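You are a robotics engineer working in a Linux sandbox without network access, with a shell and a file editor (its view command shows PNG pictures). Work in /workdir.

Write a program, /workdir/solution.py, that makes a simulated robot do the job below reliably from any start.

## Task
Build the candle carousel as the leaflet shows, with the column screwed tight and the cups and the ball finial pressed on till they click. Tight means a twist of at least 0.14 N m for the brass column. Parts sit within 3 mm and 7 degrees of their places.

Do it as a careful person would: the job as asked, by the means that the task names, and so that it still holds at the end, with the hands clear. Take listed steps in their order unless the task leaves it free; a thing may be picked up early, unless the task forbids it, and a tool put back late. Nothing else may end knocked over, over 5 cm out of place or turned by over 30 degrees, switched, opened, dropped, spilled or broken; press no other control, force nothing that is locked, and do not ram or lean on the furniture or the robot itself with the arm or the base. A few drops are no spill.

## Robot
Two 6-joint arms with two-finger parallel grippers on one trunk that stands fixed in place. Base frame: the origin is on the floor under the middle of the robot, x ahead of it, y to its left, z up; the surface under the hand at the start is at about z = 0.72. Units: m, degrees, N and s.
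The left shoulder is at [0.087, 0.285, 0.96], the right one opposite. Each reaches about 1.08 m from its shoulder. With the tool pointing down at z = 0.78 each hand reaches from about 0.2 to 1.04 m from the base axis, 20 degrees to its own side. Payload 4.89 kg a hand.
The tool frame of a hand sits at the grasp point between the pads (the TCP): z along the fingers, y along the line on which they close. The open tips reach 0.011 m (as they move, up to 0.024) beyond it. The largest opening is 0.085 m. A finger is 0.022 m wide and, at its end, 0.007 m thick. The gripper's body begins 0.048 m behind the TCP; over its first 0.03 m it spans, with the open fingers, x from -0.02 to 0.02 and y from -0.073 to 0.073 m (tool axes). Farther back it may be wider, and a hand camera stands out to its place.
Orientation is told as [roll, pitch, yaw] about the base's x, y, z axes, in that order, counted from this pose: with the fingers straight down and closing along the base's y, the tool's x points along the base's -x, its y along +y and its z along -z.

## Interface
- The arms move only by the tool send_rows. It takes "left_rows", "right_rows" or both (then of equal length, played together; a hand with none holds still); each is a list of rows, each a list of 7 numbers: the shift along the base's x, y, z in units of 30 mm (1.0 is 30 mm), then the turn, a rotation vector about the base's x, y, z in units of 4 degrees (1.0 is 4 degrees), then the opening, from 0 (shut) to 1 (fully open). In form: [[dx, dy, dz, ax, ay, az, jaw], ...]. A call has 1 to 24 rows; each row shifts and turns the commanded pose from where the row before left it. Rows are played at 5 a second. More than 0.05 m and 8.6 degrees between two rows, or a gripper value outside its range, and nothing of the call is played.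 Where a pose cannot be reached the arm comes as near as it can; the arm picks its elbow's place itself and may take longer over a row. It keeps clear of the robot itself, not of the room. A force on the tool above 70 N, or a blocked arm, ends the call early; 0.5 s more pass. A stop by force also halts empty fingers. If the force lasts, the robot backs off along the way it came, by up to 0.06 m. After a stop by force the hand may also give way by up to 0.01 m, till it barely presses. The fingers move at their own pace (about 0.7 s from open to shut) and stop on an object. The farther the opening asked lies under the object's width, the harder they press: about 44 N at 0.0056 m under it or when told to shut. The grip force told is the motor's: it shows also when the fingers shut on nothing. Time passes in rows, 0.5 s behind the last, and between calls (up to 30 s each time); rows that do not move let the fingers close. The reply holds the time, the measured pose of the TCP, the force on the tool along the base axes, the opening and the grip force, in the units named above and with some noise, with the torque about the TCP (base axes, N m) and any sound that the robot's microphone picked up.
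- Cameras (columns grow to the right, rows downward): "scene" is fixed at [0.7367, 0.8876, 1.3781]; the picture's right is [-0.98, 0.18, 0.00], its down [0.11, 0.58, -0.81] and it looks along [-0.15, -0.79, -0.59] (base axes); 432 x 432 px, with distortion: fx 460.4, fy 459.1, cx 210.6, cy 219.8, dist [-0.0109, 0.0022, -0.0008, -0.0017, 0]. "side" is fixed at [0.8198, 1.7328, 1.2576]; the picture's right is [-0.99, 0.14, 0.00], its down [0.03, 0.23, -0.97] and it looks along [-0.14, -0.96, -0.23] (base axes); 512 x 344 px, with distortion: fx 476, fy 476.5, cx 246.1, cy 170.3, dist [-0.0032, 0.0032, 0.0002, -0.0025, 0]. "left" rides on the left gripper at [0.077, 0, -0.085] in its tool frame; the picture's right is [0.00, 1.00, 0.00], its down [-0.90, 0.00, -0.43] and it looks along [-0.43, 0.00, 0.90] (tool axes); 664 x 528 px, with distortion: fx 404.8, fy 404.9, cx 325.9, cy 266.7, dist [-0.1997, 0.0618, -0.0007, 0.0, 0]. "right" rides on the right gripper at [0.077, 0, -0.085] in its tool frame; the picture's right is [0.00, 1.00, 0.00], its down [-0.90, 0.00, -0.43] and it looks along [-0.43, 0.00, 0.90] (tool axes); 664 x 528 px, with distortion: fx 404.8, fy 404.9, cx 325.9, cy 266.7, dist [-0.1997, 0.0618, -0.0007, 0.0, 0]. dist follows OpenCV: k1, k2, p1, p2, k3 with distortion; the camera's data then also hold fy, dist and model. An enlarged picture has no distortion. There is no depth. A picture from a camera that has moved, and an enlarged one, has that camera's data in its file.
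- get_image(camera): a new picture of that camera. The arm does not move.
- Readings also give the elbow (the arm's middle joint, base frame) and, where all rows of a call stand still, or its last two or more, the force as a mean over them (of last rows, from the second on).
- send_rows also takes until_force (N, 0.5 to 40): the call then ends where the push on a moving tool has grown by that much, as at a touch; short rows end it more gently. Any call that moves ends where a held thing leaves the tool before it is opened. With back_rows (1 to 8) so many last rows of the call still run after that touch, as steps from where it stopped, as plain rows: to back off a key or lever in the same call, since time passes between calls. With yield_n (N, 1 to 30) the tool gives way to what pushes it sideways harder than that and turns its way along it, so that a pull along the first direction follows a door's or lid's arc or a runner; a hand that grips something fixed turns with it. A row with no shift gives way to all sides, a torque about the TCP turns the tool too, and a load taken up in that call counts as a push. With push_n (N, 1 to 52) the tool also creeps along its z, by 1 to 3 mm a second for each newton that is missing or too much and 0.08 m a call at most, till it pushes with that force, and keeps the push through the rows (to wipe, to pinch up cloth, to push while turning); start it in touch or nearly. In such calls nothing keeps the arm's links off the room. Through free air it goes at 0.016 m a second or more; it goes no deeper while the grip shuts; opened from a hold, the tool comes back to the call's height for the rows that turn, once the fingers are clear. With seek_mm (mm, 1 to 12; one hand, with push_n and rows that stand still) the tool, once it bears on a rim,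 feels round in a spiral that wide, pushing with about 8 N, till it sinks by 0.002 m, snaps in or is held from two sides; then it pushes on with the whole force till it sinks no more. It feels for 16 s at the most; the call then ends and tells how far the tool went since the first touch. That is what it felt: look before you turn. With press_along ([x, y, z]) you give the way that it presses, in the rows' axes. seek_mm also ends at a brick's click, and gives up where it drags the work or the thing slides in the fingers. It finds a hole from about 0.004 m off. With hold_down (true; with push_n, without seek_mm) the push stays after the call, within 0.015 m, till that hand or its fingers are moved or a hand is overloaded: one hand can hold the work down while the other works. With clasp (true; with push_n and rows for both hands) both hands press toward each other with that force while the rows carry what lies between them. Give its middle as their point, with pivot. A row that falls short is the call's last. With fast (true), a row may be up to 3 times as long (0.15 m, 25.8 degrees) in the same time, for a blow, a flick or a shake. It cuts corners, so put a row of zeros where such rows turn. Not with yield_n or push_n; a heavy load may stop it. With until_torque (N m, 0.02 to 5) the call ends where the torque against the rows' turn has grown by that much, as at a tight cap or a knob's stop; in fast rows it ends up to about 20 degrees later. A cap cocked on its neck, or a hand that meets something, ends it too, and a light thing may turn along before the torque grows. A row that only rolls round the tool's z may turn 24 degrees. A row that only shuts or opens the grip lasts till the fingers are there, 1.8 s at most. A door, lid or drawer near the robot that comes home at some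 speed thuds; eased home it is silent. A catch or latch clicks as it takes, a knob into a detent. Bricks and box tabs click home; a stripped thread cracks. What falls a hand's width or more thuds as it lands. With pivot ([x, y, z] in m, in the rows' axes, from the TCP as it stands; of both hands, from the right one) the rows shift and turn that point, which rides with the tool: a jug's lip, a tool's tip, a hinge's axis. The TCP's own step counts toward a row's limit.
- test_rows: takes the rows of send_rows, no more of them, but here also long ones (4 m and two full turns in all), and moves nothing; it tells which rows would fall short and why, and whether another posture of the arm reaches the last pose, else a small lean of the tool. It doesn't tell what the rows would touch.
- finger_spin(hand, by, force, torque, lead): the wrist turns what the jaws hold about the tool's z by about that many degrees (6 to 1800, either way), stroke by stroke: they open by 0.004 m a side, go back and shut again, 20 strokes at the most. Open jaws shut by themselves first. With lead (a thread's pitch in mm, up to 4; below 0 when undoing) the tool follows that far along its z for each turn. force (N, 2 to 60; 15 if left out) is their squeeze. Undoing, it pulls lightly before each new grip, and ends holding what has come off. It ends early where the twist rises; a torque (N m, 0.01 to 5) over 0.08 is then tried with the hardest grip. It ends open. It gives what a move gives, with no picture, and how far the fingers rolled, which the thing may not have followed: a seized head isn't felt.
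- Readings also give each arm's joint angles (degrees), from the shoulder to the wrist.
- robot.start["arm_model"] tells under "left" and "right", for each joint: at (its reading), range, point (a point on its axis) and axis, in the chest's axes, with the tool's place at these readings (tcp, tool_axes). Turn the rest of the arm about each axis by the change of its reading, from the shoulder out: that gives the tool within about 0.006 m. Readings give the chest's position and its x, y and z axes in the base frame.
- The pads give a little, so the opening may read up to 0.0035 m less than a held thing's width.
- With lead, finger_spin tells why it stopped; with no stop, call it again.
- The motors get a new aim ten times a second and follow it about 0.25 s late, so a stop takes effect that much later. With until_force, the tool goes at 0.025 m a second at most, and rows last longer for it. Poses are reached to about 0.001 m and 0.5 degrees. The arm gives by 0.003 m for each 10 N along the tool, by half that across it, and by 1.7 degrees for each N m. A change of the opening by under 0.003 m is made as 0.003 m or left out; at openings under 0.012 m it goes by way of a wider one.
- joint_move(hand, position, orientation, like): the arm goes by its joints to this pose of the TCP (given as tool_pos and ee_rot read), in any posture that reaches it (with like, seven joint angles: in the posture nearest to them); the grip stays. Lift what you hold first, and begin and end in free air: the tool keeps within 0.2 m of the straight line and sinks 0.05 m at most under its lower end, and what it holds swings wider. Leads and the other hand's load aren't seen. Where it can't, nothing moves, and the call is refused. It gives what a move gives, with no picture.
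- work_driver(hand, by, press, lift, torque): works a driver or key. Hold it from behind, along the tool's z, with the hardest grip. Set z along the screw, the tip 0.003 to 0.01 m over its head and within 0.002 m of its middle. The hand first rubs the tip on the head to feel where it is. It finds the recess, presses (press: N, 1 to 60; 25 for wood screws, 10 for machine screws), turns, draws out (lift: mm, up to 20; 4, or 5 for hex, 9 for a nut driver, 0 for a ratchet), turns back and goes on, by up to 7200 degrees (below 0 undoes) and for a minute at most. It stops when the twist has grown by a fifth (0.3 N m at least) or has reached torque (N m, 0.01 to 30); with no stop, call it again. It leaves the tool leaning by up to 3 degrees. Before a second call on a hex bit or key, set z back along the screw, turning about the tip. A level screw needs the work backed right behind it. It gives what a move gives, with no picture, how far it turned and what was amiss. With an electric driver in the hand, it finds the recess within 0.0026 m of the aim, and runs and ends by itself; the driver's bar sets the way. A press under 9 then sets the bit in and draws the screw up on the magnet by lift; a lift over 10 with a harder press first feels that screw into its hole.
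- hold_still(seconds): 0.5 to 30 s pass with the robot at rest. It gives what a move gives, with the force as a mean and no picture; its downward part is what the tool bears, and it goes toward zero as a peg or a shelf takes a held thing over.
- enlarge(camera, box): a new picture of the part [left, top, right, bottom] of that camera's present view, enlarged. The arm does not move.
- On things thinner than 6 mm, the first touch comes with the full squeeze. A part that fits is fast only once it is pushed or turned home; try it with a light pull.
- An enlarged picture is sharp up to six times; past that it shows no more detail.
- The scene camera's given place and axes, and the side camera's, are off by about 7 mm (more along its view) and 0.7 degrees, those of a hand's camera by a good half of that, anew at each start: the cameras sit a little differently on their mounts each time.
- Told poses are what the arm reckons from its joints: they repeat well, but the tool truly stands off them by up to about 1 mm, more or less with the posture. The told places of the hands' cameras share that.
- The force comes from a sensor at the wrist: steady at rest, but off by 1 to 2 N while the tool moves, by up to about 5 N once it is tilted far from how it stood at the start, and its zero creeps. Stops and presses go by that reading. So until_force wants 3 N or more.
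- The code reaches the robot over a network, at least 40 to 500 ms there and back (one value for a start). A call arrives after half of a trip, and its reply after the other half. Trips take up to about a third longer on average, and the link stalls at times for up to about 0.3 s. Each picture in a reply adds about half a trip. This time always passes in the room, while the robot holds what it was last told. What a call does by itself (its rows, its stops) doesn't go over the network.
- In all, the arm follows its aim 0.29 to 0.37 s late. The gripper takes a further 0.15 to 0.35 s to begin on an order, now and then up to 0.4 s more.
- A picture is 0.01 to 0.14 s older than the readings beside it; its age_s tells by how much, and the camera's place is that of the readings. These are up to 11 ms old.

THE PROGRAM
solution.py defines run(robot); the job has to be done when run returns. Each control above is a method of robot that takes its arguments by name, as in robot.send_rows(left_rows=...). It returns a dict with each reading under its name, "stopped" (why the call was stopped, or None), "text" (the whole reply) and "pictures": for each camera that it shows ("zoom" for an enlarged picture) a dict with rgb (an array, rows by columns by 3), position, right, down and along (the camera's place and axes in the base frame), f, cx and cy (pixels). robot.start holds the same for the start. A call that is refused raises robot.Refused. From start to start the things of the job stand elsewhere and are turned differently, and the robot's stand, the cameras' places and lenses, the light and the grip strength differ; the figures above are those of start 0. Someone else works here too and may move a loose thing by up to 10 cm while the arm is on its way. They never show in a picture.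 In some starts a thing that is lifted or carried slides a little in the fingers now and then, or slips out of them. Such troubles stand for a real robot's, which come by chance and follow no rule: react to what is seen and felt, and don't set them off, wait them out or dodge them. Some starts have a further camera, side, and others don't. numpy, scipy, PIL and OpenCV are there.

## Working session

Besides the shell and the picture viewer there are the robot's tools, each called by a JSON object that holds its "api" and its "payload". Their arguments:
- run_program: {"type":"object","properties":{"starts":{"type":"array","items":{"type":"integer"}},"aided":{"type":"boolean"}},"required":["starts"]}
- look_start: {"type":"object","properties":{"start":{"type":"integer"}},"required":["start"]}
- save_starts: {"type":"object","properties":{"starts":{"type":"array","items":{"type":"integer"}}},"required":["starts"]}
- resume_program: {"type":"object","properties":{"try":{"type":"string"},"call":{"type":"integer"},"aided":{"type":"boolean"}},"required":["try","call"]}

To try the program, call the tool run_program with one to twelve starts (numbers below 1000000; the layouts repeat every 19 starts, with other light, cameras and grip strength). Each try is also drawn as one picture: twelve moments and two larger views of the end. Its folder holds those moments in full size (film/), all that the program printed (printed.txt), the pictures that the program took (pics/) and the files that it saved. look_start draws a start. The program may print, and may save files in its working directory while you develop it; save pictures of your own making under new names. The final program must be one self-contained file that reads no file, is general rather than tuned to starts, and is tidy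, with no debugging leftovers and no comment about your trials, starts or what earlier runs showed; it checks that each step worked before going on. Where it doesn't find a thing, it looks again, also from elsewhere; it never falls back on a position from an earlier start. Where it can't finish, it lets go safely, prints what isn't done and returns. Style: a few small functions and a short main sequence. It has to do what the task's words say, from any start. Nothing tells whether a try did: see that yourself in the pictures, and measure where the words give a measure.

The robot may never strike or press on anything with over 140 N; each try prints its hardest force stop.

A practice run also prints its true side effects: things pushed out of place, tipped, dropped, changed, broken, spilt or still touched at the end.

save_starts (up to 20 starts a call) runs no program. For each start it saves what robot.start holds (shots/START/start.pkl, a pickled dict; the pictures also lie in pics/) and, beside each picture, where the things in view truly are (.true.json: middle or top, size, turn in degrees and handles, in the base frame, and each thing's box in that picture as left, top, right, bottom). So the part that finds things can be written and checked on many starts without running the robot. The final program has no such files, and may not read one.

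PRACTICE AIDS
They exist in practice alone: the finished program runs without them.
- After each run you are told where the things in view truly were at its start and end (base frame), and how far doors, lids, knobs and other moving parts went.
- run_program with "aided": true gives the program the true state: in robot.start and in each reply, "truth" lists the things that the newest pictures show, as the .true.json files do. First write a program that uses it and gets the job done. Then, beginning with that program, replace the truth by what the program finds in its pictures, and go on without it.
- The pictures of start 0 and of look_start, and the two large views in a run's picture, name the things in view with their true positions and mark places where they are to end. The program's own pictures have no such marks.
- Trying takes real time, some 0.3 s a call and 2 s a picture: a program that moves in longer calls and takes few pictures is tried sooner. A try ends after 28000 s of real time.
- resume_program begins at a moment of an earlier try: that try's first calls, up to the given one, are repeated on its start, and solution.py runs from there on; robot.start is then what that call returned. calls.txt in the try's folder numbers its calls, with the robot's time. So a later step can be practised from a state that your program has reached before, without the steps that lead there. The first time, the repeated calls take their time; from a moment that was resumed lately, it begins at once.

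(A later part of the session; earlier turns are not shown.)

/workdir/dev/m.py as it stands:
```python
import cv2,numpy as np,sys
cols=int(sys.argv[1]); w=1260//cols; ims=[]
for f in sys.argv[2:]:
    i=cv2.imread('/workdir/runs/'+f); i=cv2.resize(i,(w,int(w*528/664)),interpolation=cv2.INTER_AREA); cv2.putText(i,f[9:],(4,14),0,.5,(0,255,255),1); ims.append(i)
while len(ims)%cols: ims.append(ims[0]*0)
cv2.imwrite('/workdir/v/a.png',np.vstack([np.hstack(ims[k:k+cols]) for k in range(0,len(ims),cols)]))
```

{"api": "run_program", "payload": {"starts": [162,163,164,165,166,168,169,170,171,172]}}

```text
start 162: the program ran to its end; ended at 953 s after 544 calls; force stops 0; side effects: none; picture: runs/053_start162/film.png
truly, at the start (base frame, m): carousel base middle [0.608, -0.13, 0.737], turned -136.0 degrees; chime candle middle [0.911, 0.064, 0.771], turned -135.0 degrees; chime candle middle [0.871, 0.024, 0.771], turned -135.0 degrees; chime candle middle [0.832, -0.015, 0.771], turned -135.0 degrees; chime candle middle [0.792, -0.055, 0.771], turned -135.0 degrees; fan hub middle [0.503, -0.036, 0.729], turned -135.0 degrees; fan vane middle [0.446, -0.196, 0.752], turned -45.0 degrees; fan vane middle [0.402, -0.24, 0.752], turned -45.0 degrees; fan vane middle [0.351, -0.317, 0.731], turned -141.0 degrees; fan vane middle [0.525, -0.275, 0.752], turned -45.0 degrees; fan vane middle [0.482, -0.319, 0.752], turned -45.0 degrees; fan vane middle [0.375, -0.439, 0.727], turned 24.0 degrees; brass column middle [0.801, 0.165, 0.812], turned -135.0 degrees; candle cup middle [0.851, 0.188, 0.735], turned 166.0 degrees; candle cup middle [0.809, 0.093, 0.743], turned -154.0 degrees; candle cup middle [0.783, 0.033, 0.743], turned -135.0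 degrees
truly, at the end (base frame, m): carousel base middle [0.608, -0.13, 0.737], turned -136.0 degrees; chime candle middle [0.551, -0.129, 0.794], turned -105.0 degrees; chime candle middle [0.607, -0.187, 0.794], turned -120.0 degrees; chime candle middle [0.609, -0.073, 0.794], turned -121.0 degrees; chime candle middle [0.665, -0.131, 0.794], turned -135.0 degrees; fan hub middle [0.608, -0.13, 0.884], turned -136.0 degrees; fan vane middle [0.567, -0.169, 0.895], turned -136.0 degrees; fan vane middle [0.594, -0.074, 0.895], turned 104.0 degrees; fan vane middle [0.553, -0.114, 0.895], turned 164.0 degrees; fan vane middle [0.663, -0.146, 0.895], turned -16.0 degrees; fan vane middle [0.621, -0.186, 0.895], turned -76.0 degrees; fan vane middle [0.649, -0.09, 0.895], turned 44.0 degrees; brass column middle [0.608, -0.13, 0.824], turned -140.0 degrees; candle cup middle [0.551, -0.129, 0.755], turned 165.0 degrees; candle cup middle [0.607, -0.186, 0.755], turned 131.0 degrees; candle cup middle [0.609, -0.073, 0.755], turned -136.0 degrees
The carousel is built.

start 163: the program ran to its end; ended at 1150 s after 618 calls; force stops 0; side effects: none; picture: runs/053_start163/film.png
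truly, at the start (base frame, m): carousel base middle [0.7, -0.032, 0.737], turned 45.0 degrees; chime candle middle [0.981, 0.134, 0.771], turned -135.0 degrees; chime candle middle [0.942, 0.095, 0.771], turned -135.0 degrees; chime candle middle [0.902, 0.055, 0.771], turned -135.0 degrees; chime candle middle [0.863, 0.016, 0.771], turned -135.0 degrees; fan hub middle [0.916, 0.316, 0.729], turned 62.0 degrees; fan vane middle [0.547, -0.09, 0.731], turned -121.0 degrees; fan vane middle [0.473, -0.169, 0.752], turned -45.0 degrees; fan vane middle [0.429, -0.213, 0.752], turned -45.0 degrees; fan vane middle [0.451, -0.354, 0.727], turned -157.0 degrees; fan vane middle [0.615, -0.181, 0.731], turned 72.0 degrees; fan vane middle [0.4, -0.316, 0.727], turned 17.0 degrees; brass column middle [0.872, 0.235, 0.812], turned -135.0 degrees; candle cup middle [0.938, 0.177, 0.743], turned -165.0 degrees; candle cup middle [0.893, 0.144, 0.743], turned -135.0 degrees; candle cup middle [0.853, 0.104, 0.743], turned -135.0 degrees
truly, at the end (base frame, m): carousel base middle [0.7, -0.03, 0.737], turned 47.0 degrees; chime candle middle [0.756, -0.028, 0.794], turned 107.0 degrees; chime candle middle [0.698, 0.027, 0.794], turned -178.0 degrees; chime candle middle [0.643, -0.031, 0.794], turned -103.0 degrees; chime candle middle [0.701, -0.086, 0.794], turned -119.0 degrees; fan hub middle [0.7, -0.03, 0.884], turned 45.0 degrees; fan vane middle [0.66, -0.071, 0.895], turned -135.0 degrees; fan vane middle [0.715, -0.085, 0.895], turned -75.0 degrees; fan vane middle [0.755, -0.044, 0.895], turned -15.0 degrees; fan vane middle [0.644, -0.015, 0.895], turned 165.0 degrees; fan vane middle [0.685, 0.026, 0.895], turned 106.0 degrees; fan vane middle [0.74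, 0.011, 0.895], turned 45.0 degrees; brass column middle [0.7, -0.03, 0.824], turned -137.0 degrees; candle cup middle [0.643, -0.031, 0.755], turned -165.0 degrees; candle cup middle [0.756, -0.028, 0.755], turned -163.0 degrees; candle cup middle [0.701, -0.086, 0.755], turned 137.0 degrees
Trouble: the cup is no longer where it was.
Trouble: the vane is not seen in its seat.
The carousel is built.

start 164: the program ran to its end; ended at 994 s after 565 calls; force stops 0; side effects: none; picture: runs/053_start164/film.png
truly, at the start (base frame, m): carousel base middle [0.677, 0.012, 0.737], turned 136.0 degrees; chime candle middle [0.981, 0.205, 0.771], turned -135.0 degrees; chime candle middle [0.942, 0.166, 0.771], turned -135.0 degrees; chime candle middle [0.902, 0.126, 0.771], turned -135.0 degrees; chime candle middle [0.863, 0.086, 0.771], turned -135.0 degrees; fan hub middle [0.922, 0.382, 0.729], turned 5.0 degrees; fan vane middle [0.579, 0.086, 0.727], turned 36.0 degrees; fan vane middle [0.473, -0.098, 0.752], turned -45.0 degrees; fan vane middle [0.429, -0.142, 0.752], turned -45.0 degrees; fan vane middle [0.596, -0.133, 0.752], turned -45.0 degrees; fan vane middle [0.552, -0.177, 0.752], turned -45.0 degrees; fan vane middle [0.508, -0.221, 0.752], turned -45.0 degrees; brass column middle [0.872, 0.306, 0.812], turned -135.0 degrees; candle cup middle [0.979, 0.288, 0.736], turned 87.0 degrees; candle cup middle [0.914, 0.198, 0.743], turned -159.0 degrees; candle cup middle [0.836, 0.22, 0.743], turned -128.0 degrees
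truly, at the end (base frame, m): carousel base middle [0.675, 0.013, 0.737], turned 137.0 degrees; chime candle middle [0.732, 0.015, 0.794], turned 104.0 degrees; chime candle middle [0.673, 0.069, 0.794], turned -133.0 degrees; chime candle middle [0.619, 0.011, 0.794], turned -133.0 degrees; chime candle middle [0.678, -0.043, 0.794], turned -133.0 degrees; fan hub middle [0.676, 0.013, 0.884], turned -45.0 degrees; fan vane middle [0.69, 0.068, 0.895], turned 75.0 degrees; fan vane middle [0.62, -0.002, 0.895], turned -165.0 degrees; fan vane middle [0.731, 0.028, 0.895], turned 15.0 degrees; fan vane middle [0.716, -0.028, 0.895], turned -45.0 degrees; fan vane middle [0.635, 0.053, 0.895], turned 135.0 degrees; fan vane middle [0.661, -0.043, 0.895], turned -105.0 degrees; brass column middle [0.675, 0.013, 0.824], turned -161.0 degrees; candle cup middle [0.619, 0.011, 0.755], turned 8.0 degrees; candle cup middle [0.677, -0.044, 0.755], turned 112.0 degrees; candle cup middle [0.673, 0.07, 0.755], turned -143.0 degrees
The carousel is built.

start 165: the program ran to its end; ended at 1280 s after 604 calls; force stops 0; side effects: none; picture: runs/053_start165/film.png
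truly, at the start (base frame, m): carousel base middle [0.637, -0.162, 0.737], turned -131.0 degrees; chime candle middle [0.946, 0.028, 0.771], turned -135.0 degrees; chime candle middle [0.907, -0.011, 0.771], turned -135.0 degrees; chime candle middle [0.867, -0.051, 0.771], turned -135.0 degrees; chime candle middle [0.827, -0.09, 0.771], turned -135.0 degrees; fan hub middle [0.779, 0.171, 0.729], turned 155.0 degrees; fan vane middle [0.482, -0.231, 0.752], turned -45.0 degrees; fan vane middle [0.438, -0.275, 0.752], turned -45.0 degrees; fan vane middle [0.394, -0.319, 0.752], turned -45.0 degrees; fan vane middle [0.561, -0.31, 0.752], turned -45.0 degrees; fan vane middle [0.517, -0.354, 0.752], turned -45.0 degrees; fan vane middle [0.365, -0.383, 0.727], turned 123.0 degrees; brass column middle [0.836, 0.13, 0.812], turned -135.0 degrees; candle cup middle [0.897, 0.077, 0.743], turned -135.0 degrees; candle cup middle [0.858, 0.038, 0.743], turned -135.0 degrees; candle cup middle [0.829, -0.006, 0.743], turned -25.0 degrees
truly, at the end (base frame, m): carousel base middle [0.637, -0.16, 0.737], turned -131.0 degrees; chime candle middle [0.581, -0.164, 0.794], turned -116.0 degrees; chime candle middle [0.633, -0.104, 0.794], turned 154.0 degrees; chime candle middle [0.694, -0.156, 0.794], turned -70.0 degrees; chime candle middle [0.641, -0.216, 0.794], turned -160.0 degrees; fan hub middle [0.637, -0.16, 0.884], turned 123.0 degrees; fan vane middle [0.663, -0.109, 0.895], turned 63.0 degrees; fan vane middle [0.58, -0.163, 0.895], turned -177.0 degrees; fan vane middle [0.695, -0.157, 0.895], turned 3.0 degrees; fan vane middle [0.668, -0.209, 0.895], turned -57.0 degrees; fan vane middle [0.611, -0.211, 0.895], turned -117.0 degrees; fan vane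 middle [0.607, -0.112, 0.895], turned 123.0 degrees; brass column middle [0.637, -0.16, 0.824], turned -168.0 degrees; candle cup middle [0.581, -0.164, 0.755], turned -175.0 degrees; candle cup middle [0.694, -0.156, 0.755], turned -177.0 degrees; candle cup middle [0.641, -0.217, 0.755], turned -67.0 degrees
Trouble: the fingers missed the cup.
Trouble: the cup is not in the fingers as it was taken.
Trouble: the cup is not in the fingers as it was taken.
The carousel is built.

start 166: the program ran to its end; ended at 951 s after 546 calls; force stops 0; side effects: none; picture: runs/053_start166/film.png
truly, at the start (base frame, m): carousel base middle [0.626, 0.073, 0.737], turned -130.0 degrees; chime candle middle [0.946, 0.24, 0.771], turned -135.0 degrees; chime candle middle [0.907, 0.201, 0.771], turned -135.0 degrees; chime candle middle [0.867, 0.161, 0.771], turned -135.0 degrees; chime candle middle [0.827, 0.122, 0.771], turned -135.0 degrees; fan hub middle [0.969, 0.357, 0.729], turned -51.0 degrees; fan vane middle [0.481, -0.019, 0.752], turned -45.0 degrees; fan vane middle [0.438, -0.063, 0.752], turned -45.0 degrees; fan vane middle [0.394, -0.107, 0.752], turned -45.0 degrees; fan vane middle [0.561, -0.098, 0.752], turned -45.0 degrees; fan vane middle [0.517, -0.142, 0.752], turned -45.0 degrees; brass column middle [0.837, 0.342, 0.812], turned -135.0 degrees; candle cup middle [0.897, 0.289, 0.743], turned -135.0 degrees; candle cup middle [0.878, 0.233, 0.743], turned -157.0 degrees; candle cup middle [0.817, 0.252, 0.743], turned -40.0 degrees; candle cup middle [0.739, 0.351, 0.735], turned -103.0 degrees
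truly, at the end (base frame, m): carousel base middle [0.625, 0.073, 0.737], turned -130.0 degrees; chime candle middle [0.569, 0.068, 0.794], turned -115.0 degrees; chime candle middle [0.63, 0.016, 0.794], turned -176.0 degrees; chime candle middle [0.62, 0.129, 0.794], turned -146.0 degrees; chime candle middle [0.682, 0.077, 0.794], turned -130.0 degrees; fan hub middle [0.625, 0.073, 0.884], turned -38.0 degrees; fan vane middle [0.633, 0.13, 0.895], turned 82.0 degrees; fan vane middle [0.572, 0.052, 0.895], turned -158.0 degrees; fan vane middle [0.679, 0.094, 0.895], turned 22.0 degrees; fan vane middle [0.671, 0.037, 0.895], turned -38.0 degrees; fan vane middle [0.617, 0.016, 0.895], turned -98.0 degrees; fan vane middle [0.58, 0.108, 0.895], turned 142.0 degrees; brass column middle [0.625, 0.073, 0.824], turned -159.0 degrees; candle cup middle [0.63, 0.016, 0.755], turned 156.0 degrees; candle cup middle [0.569, 0.068, 0.755], turned 112.0 degrees; candle cup middle [0.682, 0.078, 0.755], turned -68.0 degrees
The carousel is built.

start 168: the program ran to its end; ended at 952 s after 539 calls; force stops 0; side effects: none; picture: runs/053_start168/film.png
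truly, at the start (base frame, m): carousel base middle [0.815, -0.011, 0.737], turned -97.0 degrees; chime candle middle [0.899, 0.339, 0.771], turned -90.0 degrees; chime candle middle [0.899, 0.283, 0.771], turned -90.0 degrees; chime candle middle [0.899, 0.227, 0.771], turned -90.0 degrees; chime candle middle [0.899, 0.171, 0.771], turned -90.0 degrees; fan hub middle [0.776, 0.409, 0.729], turned 111.0 degrees; fan vane middle [0.754, -0.173, 0.752], turned 0.0 degrees; fan vane middle [0.754, -0.235, 0.752], turned 0.0 degrees; fan vane middle [0.754, -0.297, 0.752], turned 0.0 degrees; fan vane middle [0.866, -0.173, 0.752], turned 0.0 degrees; fan vane middle [0.866, -0.235, 0.752], turned 0.0 degrees; fan vane middle [0.774, -0.395, 0.727], turned 105.0 degrees; brass column middle [0.75, 0.333, 0.812], turned -90.0 degrees; candle cup middle [0.83, 0.339, 0.743], turned -90.0 degrees; candle cup middle [0.83, 0.283, 0.743], turned -90.0 degrees; candle cup middle [0.83, 0.227, 0.743], turned -90.0 degrees
truly, at the end (base frame, m): carousel base middle [0.816, -0.013, 0.737], turned -98.0 degrees; chime candle middle [0.782, 0.033, 0.794], turned -68.0 degrees; chime candle middle [0.85, -0.058, 0.794], turned 141.0 degrees; chime candle middle [0.861, 0.022, 0.794], turned -113.0 degrees; chime candle middle [0.771, -0.047, 0.794], turned -113.0 degrees; fan hub middle [0.816, -0.013, 0.884], turned 56.0 degrees; fan vane middle [0.873, -0.016, 0.895], turned -4.0 degrees; fan vane middle [0.842, -0.064, 0.895], turned -64.0 degrees; fan vane middle [0.79, 0.038, 0.895], turned 116.0 degrees; fan vane middle [0.784, -0.061, 0.895], turned -124.0 degrees; fan vane middle [0.759, -0.009, 0.895], turned 176.0 degrees; fan vane middle [0.848, 0.035, 0.895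], turned 56.0 degrees; brass column middle [0.816, -0.013, 0.824], turned -87.0 degrees; candle cup middle [0.85, -0.058, 0.755], turned -127.0 degrees; candle cup middle [0.861, 0.021, 0.755], turned -129.0 degrees; candle cup middle [0.782, 0.033, 0.755], turned -114.0 degrees
The carousel is built.

start 169: the program ran to its end; ended at 925 s after 540 calls; force stops 0; side effects: none; picture: runs/053_start169/film.png
truly, at the start (base frame, m): carousel base middle [0.679, -0.047, 0.737], turned -136.0 degrees; chime candle middle [0.981, 0.134, 0.771], turned -135.0 degrees; chime candle middle [0.942, 0.095, 0.771], turned -135.0 degrees; chime candle middle [0.902, 0.055, 0.771], turned -135.0 degrees; chime candle middle [0.863, 0.016, 0.771], turned -135.0 degrees; fan hub middle [0.844, 0.319, 0.729], turned 118.0 degrees; fan vane middle [0.519, -0.045, 0.731], turned 29.0 degrees; fan vane middle [0.473, -0.169, 0.752], turned -45.0 degrees; fan vane middle [0.429, -0.213, 0.752], turned -45.0 degrees; fan vane middle [0.596, -0.204, 0.752], turned -45.0 degrees; fan vane middle [0.552, -0.248, 0.752], turned -45.0 degrees; fan vane middle [0.368, -0.258, 0.727], turned 99.0 degrees; brass column middle [0.872, 0.235, 0.812], turned -135.0 degrees; candle cup middle [0.968, 0.212, 0.735], turned 43.0 degrees; candle cup middle [0.893, 0.144, 0.743], turned -135.0 degrees; candle cup middle [0.853, 0.104, 0.743], turned -135.0 degrees
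truly, at the end (base frame, m): carousel base middle [0.68, -0.047, 0.737], turned -136.0 degrees; chime candle middle [0.737, -0.049, 0.794], turned 103.0 degrees; chime candle middle [0.681, 0.009, 0.794], turned -167.0 degrees; chime candle middle [0.623, -0.046, 0.794], turned -106.0 degrees; chime candle middle [0.678, -0.104, 0.794], turned -122.0 degrees; fan hub middle [0.68, -0.047, 0.884], turned 73.0 degrees; fan vane middle [0.663, -0.102, 0.895], turned -106.0 degrees; fan vane middle [0.624, -0.06, 0.895], turned -167.0 degrees; fan vane middle [0.697, 0.007, 0.895], turned 73.0 degrees; fan vane middle [0.719, -0.09, 0.895], turned -47.0 degrees; fan vane middle [0.736, -0.035, 0.895], turned 13.0 degrees; fan vane middle [0.641, -0.005, 0.895], turned 133.0 degrees; brass column middle [0.68, -0.047, 0.824], turned -140.0 degrees; candle cup middle [0.623, -0.046, 0.755], turned -21.0 degrees; candle cup middle [0.678, -0.104, 0.755], turned 164.0 degrees; candle cup middle [0.681, 0.009, 0.755], turned -151.0 degrees
The carousel is built.

start 170: the program ran to its end; ended at 1056 s after 550 calls; force stops 0; side effects: none; picture: runs/053_start170/film.png
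truly, at the start (base frame, m): carousel base middle [0.663, -0.033, 0.737], turned -133.0 degrees; chime candle middle [0.981, 0.13, 0.771], turned -133.0 degrees; chime candle middle [0.942, 0.089, 0.771], turned -133.0 degrees; chime candle middle [0.904, 0.048, 0.771], turned -133.0 degrees; chime candle middle [0.865, 0.008, 0.771], turned -133.0 degrees; fan hub middle [1.027, 0.238, 0.729], turned -168.0 degrees; fan vane middle [0.353, -0.227, 0.727], turned 131.0 degrees; fan vane middle [0.473, -0.169, 0.752], turned -45.0 degrees; fan vane middle [0.429, -0.213, 0.752], turned -45.0 degrees; fan vane middle [0.596, -0.204, 0.752], turned -45.0 degrees; fan vane middle [0.552, -0.248, 0.752], turned -45.0 degrees; fan vane middle [0.508, -0.292, 0.752], turned -45.0 degrees; brass column middle [0.868, 0.228, 0.812], turned -133.0 degrees; candle cup middle [0.93, 0.177, 0.743], turned -133.0 degrees; candle cup middle [0.912, 0.12, 0.743], turned 91.0 degrees; candle cup middle [0.854, 0.096, 0.743], turned -133.0 degrees
truly, at the end (base frame, m): carousel base middle [0.663, -0.033, 0.737], turned -133.0 degrees; chime candle middle [0.719, -0.031, 0.794], turned 107.0 degrees; chime candle middle [0.661, 0.024, 0.794], turned -164.0 degrees; chime candle middle [0.664, -0.089, 0.794], turned -103.0 degrees; chime candle middle [0.606, -0.035, 0.794], turned -103.0 degrees; fan hub middle [0.663, -0.033, 0.884], turned 121.0 degrees; fan vane middle [0.633, 0.016, 0.895], turned 121.0 degrees; fan vane middle [0.69, 0.017, 0.895], turned 61.0 degrees; fan vane middle [0.72, -0.032, 0.895], turned 1.0 degrees; fan vane middle [0.692, -0.082, 0.895], turned -59.0 degrees; fan vane middle [0.605, -0.034, 0.895], turned -179.0 degrees; fan vane middle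 [0.635, -0.083, 0.895], turned -119.0 degrees; brass column middle [0.663, -0.033, 0.824], turned -158.0 degrees; candle cup middle [0.719, -0.031, 0.755], turned 168.0 degrees; candle cup middle [0.606, -0.035, 0.755], turned 78.0 degrees; candle cup middle [0.664, -0.089, 0.755], turned 169.0 degrees
The carousel is built.

start 171: the program ran to its end; ended at 1129 s after 578 calls; force stops 0; side effects: none; picture: runs/053_start171/film.png
truly, at the start (base frame, m): carousel base middle [0.65, 0.071, 0.737], turned -134.0 degrees; chime candle middle [0.927, 0.238, 0.771], turned -130.0 degrees; chime candle middle [0.891, 0.196, 0.771], turned -130.0 degrees; chime candle middle [0.855, 0.153, 0.771], turned -130.0 degrees; chime candle middle [0.818, 0.11, 0.771], turned -130.0 degrees; fan hub middle [0.689, 0.253, 0.737], turned -55.0 degrees; fan vane middle [0.481, -0.019, 0.752], turned -45.0 degrees; fan vane middle [0.438, -0.063, 0.752], turned -45.0 degrees; fan vane middle [0.394, -0.107, 0.752], turned -45.0 degrees; fan vane middle [0.578, -0.078, 0.731], turned 11.0 degrees; fan vane middle [0.387, -0.206, 0.727], turned 98.0 degrees; fan vane middle [0.473, -0.186, 0.752], turned -45.0 degrees; brass column middle [0.81, 0.33, 0.812], turned -130.0 degrees; candle cup middle [0.918, 0.336, 0.735], turned 137.0 degrees; candle cup middle [0.839, 0.24, 0.743], turned -130.0 degrees; candle cup middle [0.802, 0.198, 0.743], turned -130.0 degrees
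truly, at the end (base frame, m): carousel base middle [0.65, 0.07, 0.737], turned -135.0 degrees; chime candle middle [0.593, 0.07, 0.794], turned -120.0 degrees; chime candle middle [0.65, 0.013, 0.794], turned -135.0 degrees; chime candle middle [0.65, 0.126, 0.794], turned -105.0 degrees; chime candle middle [0.706, 0.07, 0.794], turned -151.0 degrees; fan hub middle [0.65, 0.07, 0.884], turned -60.0 degrees; fan vane middle [0.679, 0.02, 0.895], turned -59.0 degrees; fan vane middle [0.707, 0.07, 0.895], turned 0.0 degrees; fan vane middle [0.678, 0.12, 0.895], turned 60.0 degrees; fan vane middle [0.593, 0.069, 0.895], turned -179.0 degrees; fan vane middle [0.621, 0.119, 0.895], turned 121.0 degrees; fan vane middle [0.622, 0.02, 0.895], turned -119.0 degrees; brass column middle [0.65, 0.07, 0.824], turned -169.0 degrees; candle cup middle [0.65, 0.013, 0.755], turned 47.0 degrees; candle cup middle [0.593, 0.07, 0.755], turned -144.0 degrees; candle cup middle [0.706, 0.07, 0.755], turned -131.0 degrees
The carousel is built.

start 172: the program ran to its end; ended at 898 s after 540 calls; force stops 0; side effects: none; picture: runs/053_start172/film.png
truly, at the start (base frame, m): carousel base middle [0.71, 0.053, 0.737], turned 139.0 degrees; chime candle middle [1.017, 0.241, 0.771], turned -135.0 degrees; chime candle middle [0.977, 0.201, 0.771], turned -135.0 degrees; chime candle middle [0.938, 0.161, 0.771], turned -135.0 degrees; chime candle middle [0.898, 0.122, 0.771], turned -135.0 degrees; fan hub middle [0.764, 0.226, 0.737], turned 33.0 degrees; fan vane middle [0.552, -0.019, 0.752], turned -45.0 degrees; fan vane middle [0.508, -0.063, 0.752], turned -45.0 degrees; fan vane middle [0.465, -0.107, 0.752], turned -45.0 degrees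; fan vane middle [0.631, -0.098, 0.752], turned -45.0 degrees; fan vane middle [0.588, -0.142, 0.752], turned -45.0 degrees; fan vane middle [0.469, -0.21, 0.727], turned 119.0 degrees; brass column middle [0.907, 0.342, 0.812], turned -135.0 degrees; candle cup middle [1.0, 0.296, 0.743], turned -173.0 degrees; candle cup middle [0.928, 0.25, 0.743], turned -135.0 degrees; candle cup middle [0.871, 0.267, 0.743], turned -40.0 degrees
truly, at the end (base frame, m): carousel base middle [0.71, 0.052, 0.737], turned 139.0 degrees; chime candle middle [0.766, 0.056, 0.794], turned 109.0 degrees; chime candle middle [0.705, 0.108, 0.794], turned 155.0 degrees; chime candle middle [0.653, 0.048, 0.794], turned -116.0 degrees; chime candle middle [0.714, -0.004, 0.794], turned -131.0 degrees; fan hub middle [0.71, 0.052, 0.884], turned 17.0 degrees; fan vane middle [0.723, 0.108, 0.895], turned 77.0 degrees; fan vane middle [0.655, 0.035, 0.895], turned -163.0 degrees; fan vane middle [0.765, 0.069, 0.895], turned 17.0 degrees; fan vane middle [0.752, 0.013, 0.895], turned -43.0 degrees; fan vane middle [0.697, -0.004, 0.895], turned -103.0 degrees; fan vane middle [0.667, 0.09, 0.895], turned 139.0 degrees; brass column middle [0.71, 0.052, 0.824], turned -169.0 degrees; candle cup middle [0.766, 0.056, 0.755], turned 87.0 degrees; candle cup middle [0.714, -0.004, 0.755], turned 168.0 degrees; candle cup middle [0.705, 0.108, 0.755], turned -51.0 degrees
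The carousel is built.
```

```bash
cd /workdir; ls -d runs/053_*; python dev/m.py 5 $(for d in runs/053_*; do echo ${d#runs/}/pics/$(ls $d/pics | grep png | tail -1); done); ls runs/053_*162*; cmp solution.py bak/v11.py && echo same
```

```text
runs/053_start162
runs/053_start163
runs/053_start164
runs/053_start165
runs/053_start166
runs/053_start168
runs/053_start169
runs/053_start170
runs/053_start171
runs/053_start172
calls.txt
film
film.png
pics
printed.txt
solution.py
same
```

View /workdir/v/a.png

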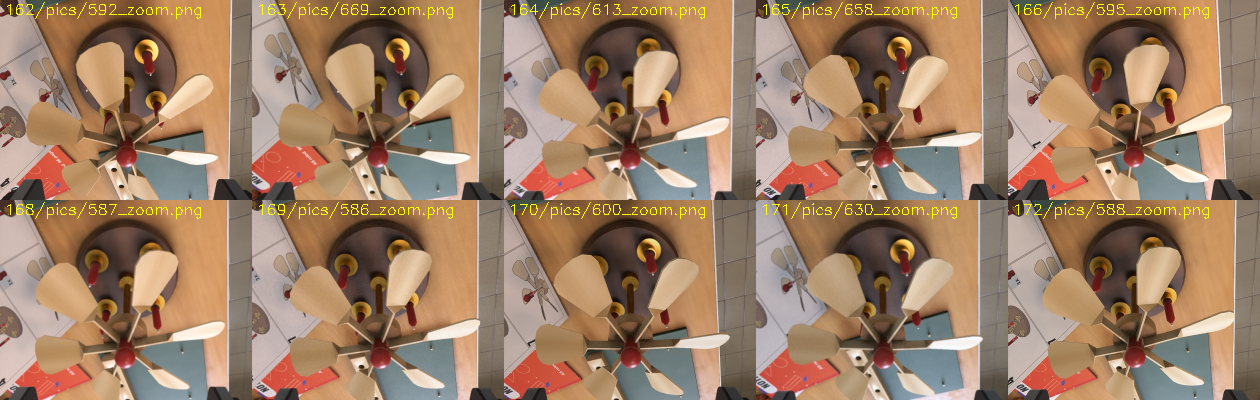

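```bash
cd /workdir; ls runs/053_start162/film; for d in runs/053_*; do echo "== $d"; cat $d/printed.txt; cmp $d/solution.py solution.py; done; cat dev/m.py
```

```text
00_0s.png
01_38s.png
02_89s.png
03_136s.png
04_173s.png
05_245s.png
06_303s.png
07_421s.png
08_525s.png
09_722s.png
10_846s.png
11_953s.png
== runs/053_start162
The carousel is built.
== runs/053_start163
Trouble: the cup is no longer where it was.
Trouble: the vane is not seen in its seat.
The carousel is built.
== runs/053_start164
The carousel is built.
== runs/053_start165
Trouble: the fingers missed the cup.
Trouble: the cup is not in the fingers as it was taken.
Trouble: the cup is not in the fingers as it was taken.
The carousel is built.
== runs/053_start166
The carousel is built.
== runs/053_start168
The carousel is built.
== runs/053_start169
The carousel is built.
== runs/053_start170
The carousel is built.
== runs/053_start171
The carousel is built.
== runs/053_start172
The carousel is built.
import cv2,numpy as np,sys
cols=int(sys.argv[1]); w=1260//cols; ims=[]
for f in sys.argv[2:]:
    i=cv2.imread('/workdir/runs/'+f); i=cv2.resize(i,(w,int(w*528/664)),interpolation=cv2.INTER_AREA); cv2.putText(i,f[9:],(4,14),0,.5,(0,255,255),1); ims.append(i)
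while len(ims)%cols: ims.append(ims[0]*0)
cv2.imwrite('/workdir/v/a.png',np.vstack([np.hstack(ims[k:k+cols]) for k in range(0,len(ims),cols)]))
```

View /workdir/runs/053_start163/film.png

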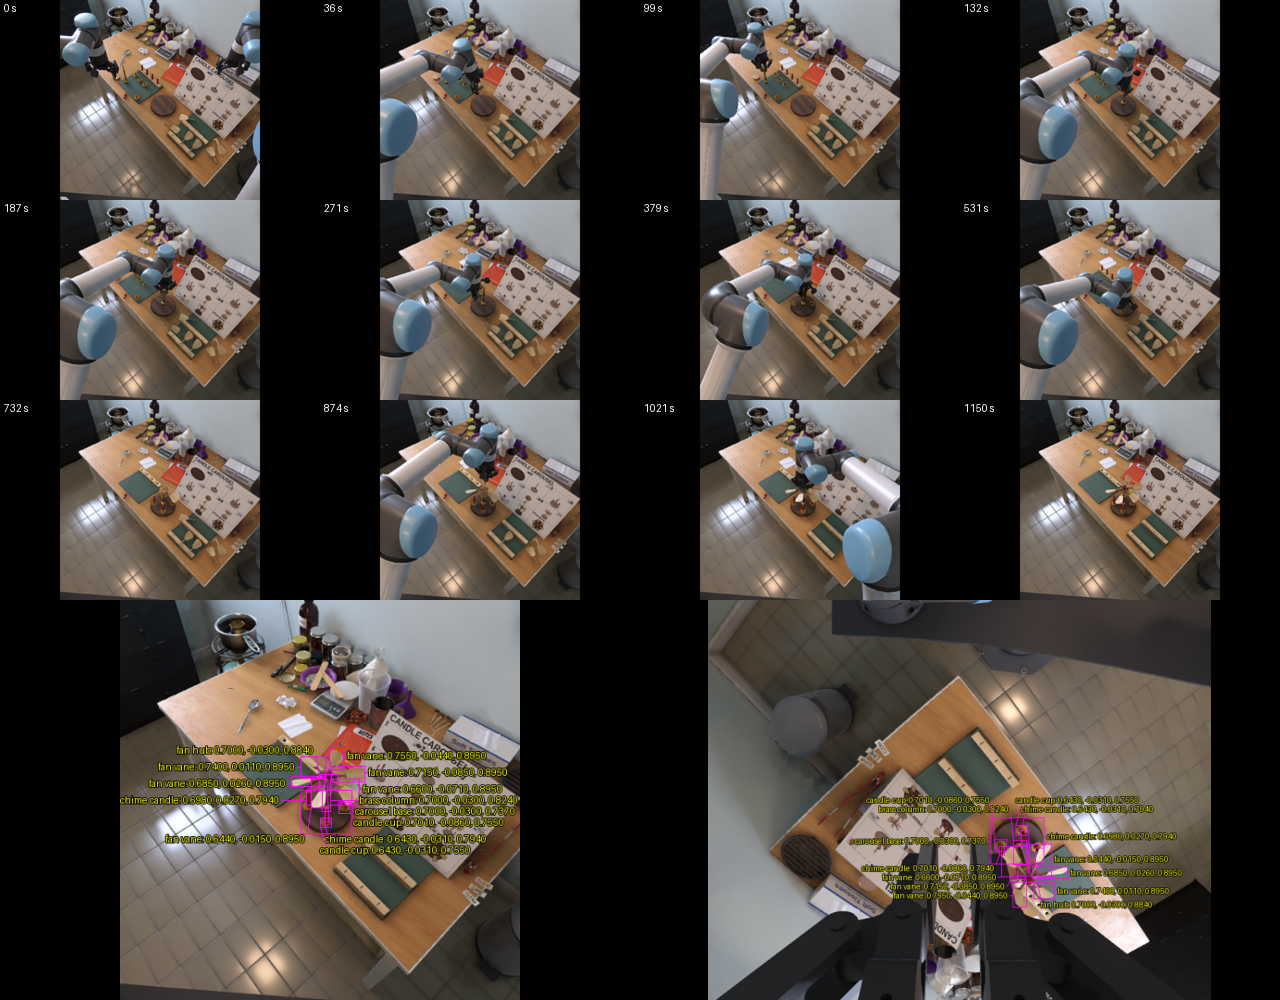

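View /workdir/runs/053_start165/film.png

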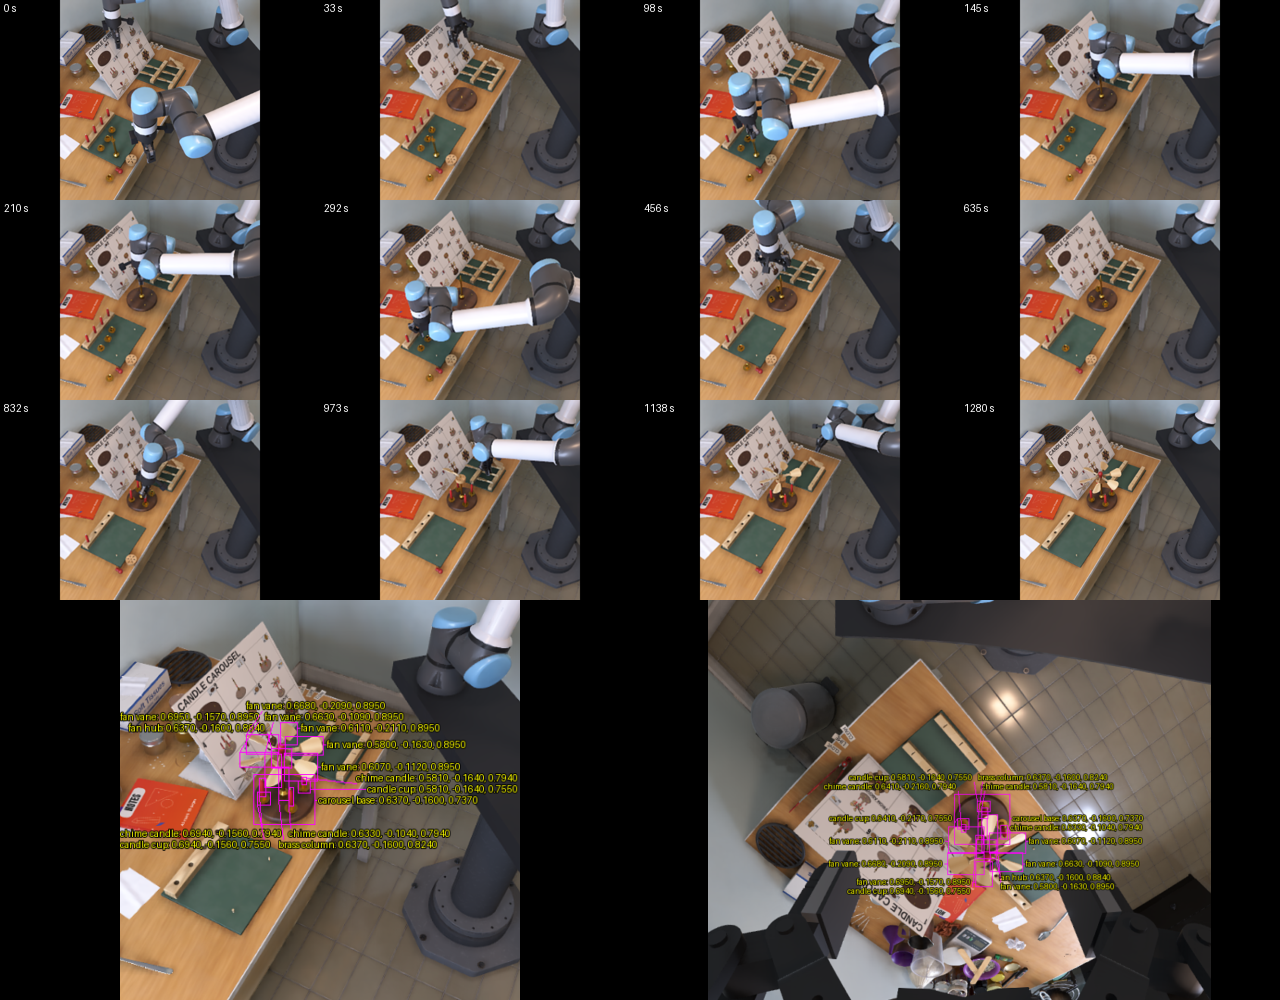

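View /workdir/runs/053_start166/film.png

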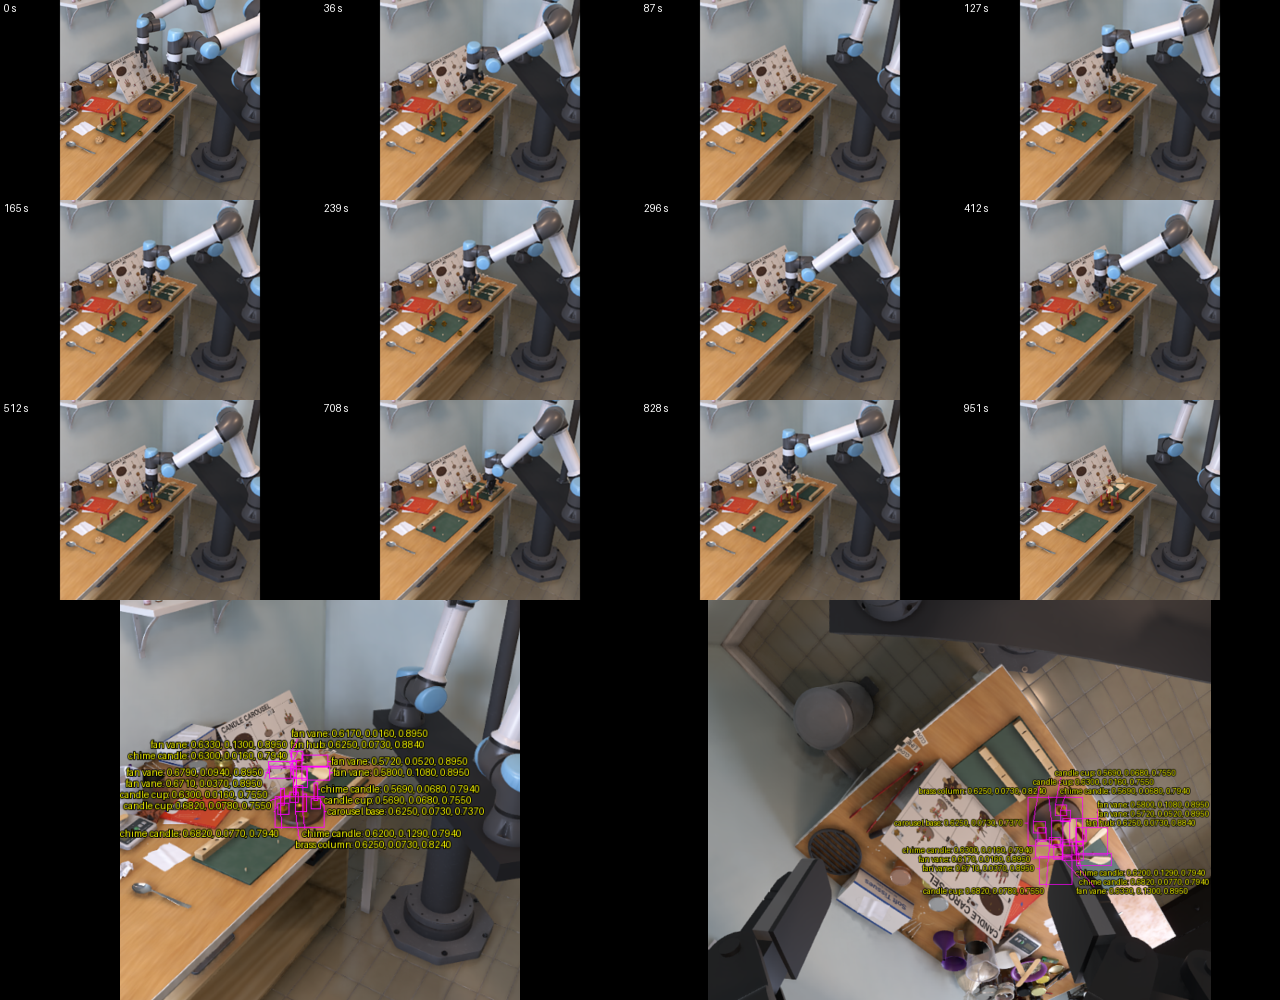

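```bash
cd /workdir; head -20 runs/053_start165/calls.txt; for d in runs/053_*; do echo "$d $(wc -l < $d/calls.txt) click=$(grep -ci click $d/calls.txt) thud=$(grep -ci thud $d/calls.txt) left=$(grep -ciE 'slip|left the|leaves' $d/calls.txt)"; done
```

```text
1 4.5 s send_rows
2 8.9 s send_rows
3 9.2 s get_image
4 9.8 s enlarge
5 10.4 s enlarge
6 16.7 s send_rows
7 17.0 s enlarge
8 22.2 s send_rows
9 27.1 s send_rows
10 27.4 s enlarge
11 29.9 s send_rows
12 30.3 s enlarge
13 32.9 s send_rows
14 33.2 s enlarge
15 35.7 s send_rows
16 36.0 s enlarge
17 43.4 s send_rows
18 43.7 s enlarge
19 47.1 s send_rows
20 47.5 s enlarge
runs/053_start162 544 click=0 thud=0 left=0
runs/053_start163 618 click=0 thud=0 left=0
runs/053_start164 565 click=0 thud=0 left=0
runs/053_start165 604 click=0 thud=0 left=0
runs/053_start166 546 click=0 thud=0 left=0
runs/053_start168 539 click=0 thud=0 left=0
runs/053_start169 540 click=0 thud=0 left=0
runs/053_start170 550 click=0 thud=0 left=0
runs/053_start171 578 click=0 thud=0 left=0
runs/053_start172 540 click=0 thud=0 left=0
```

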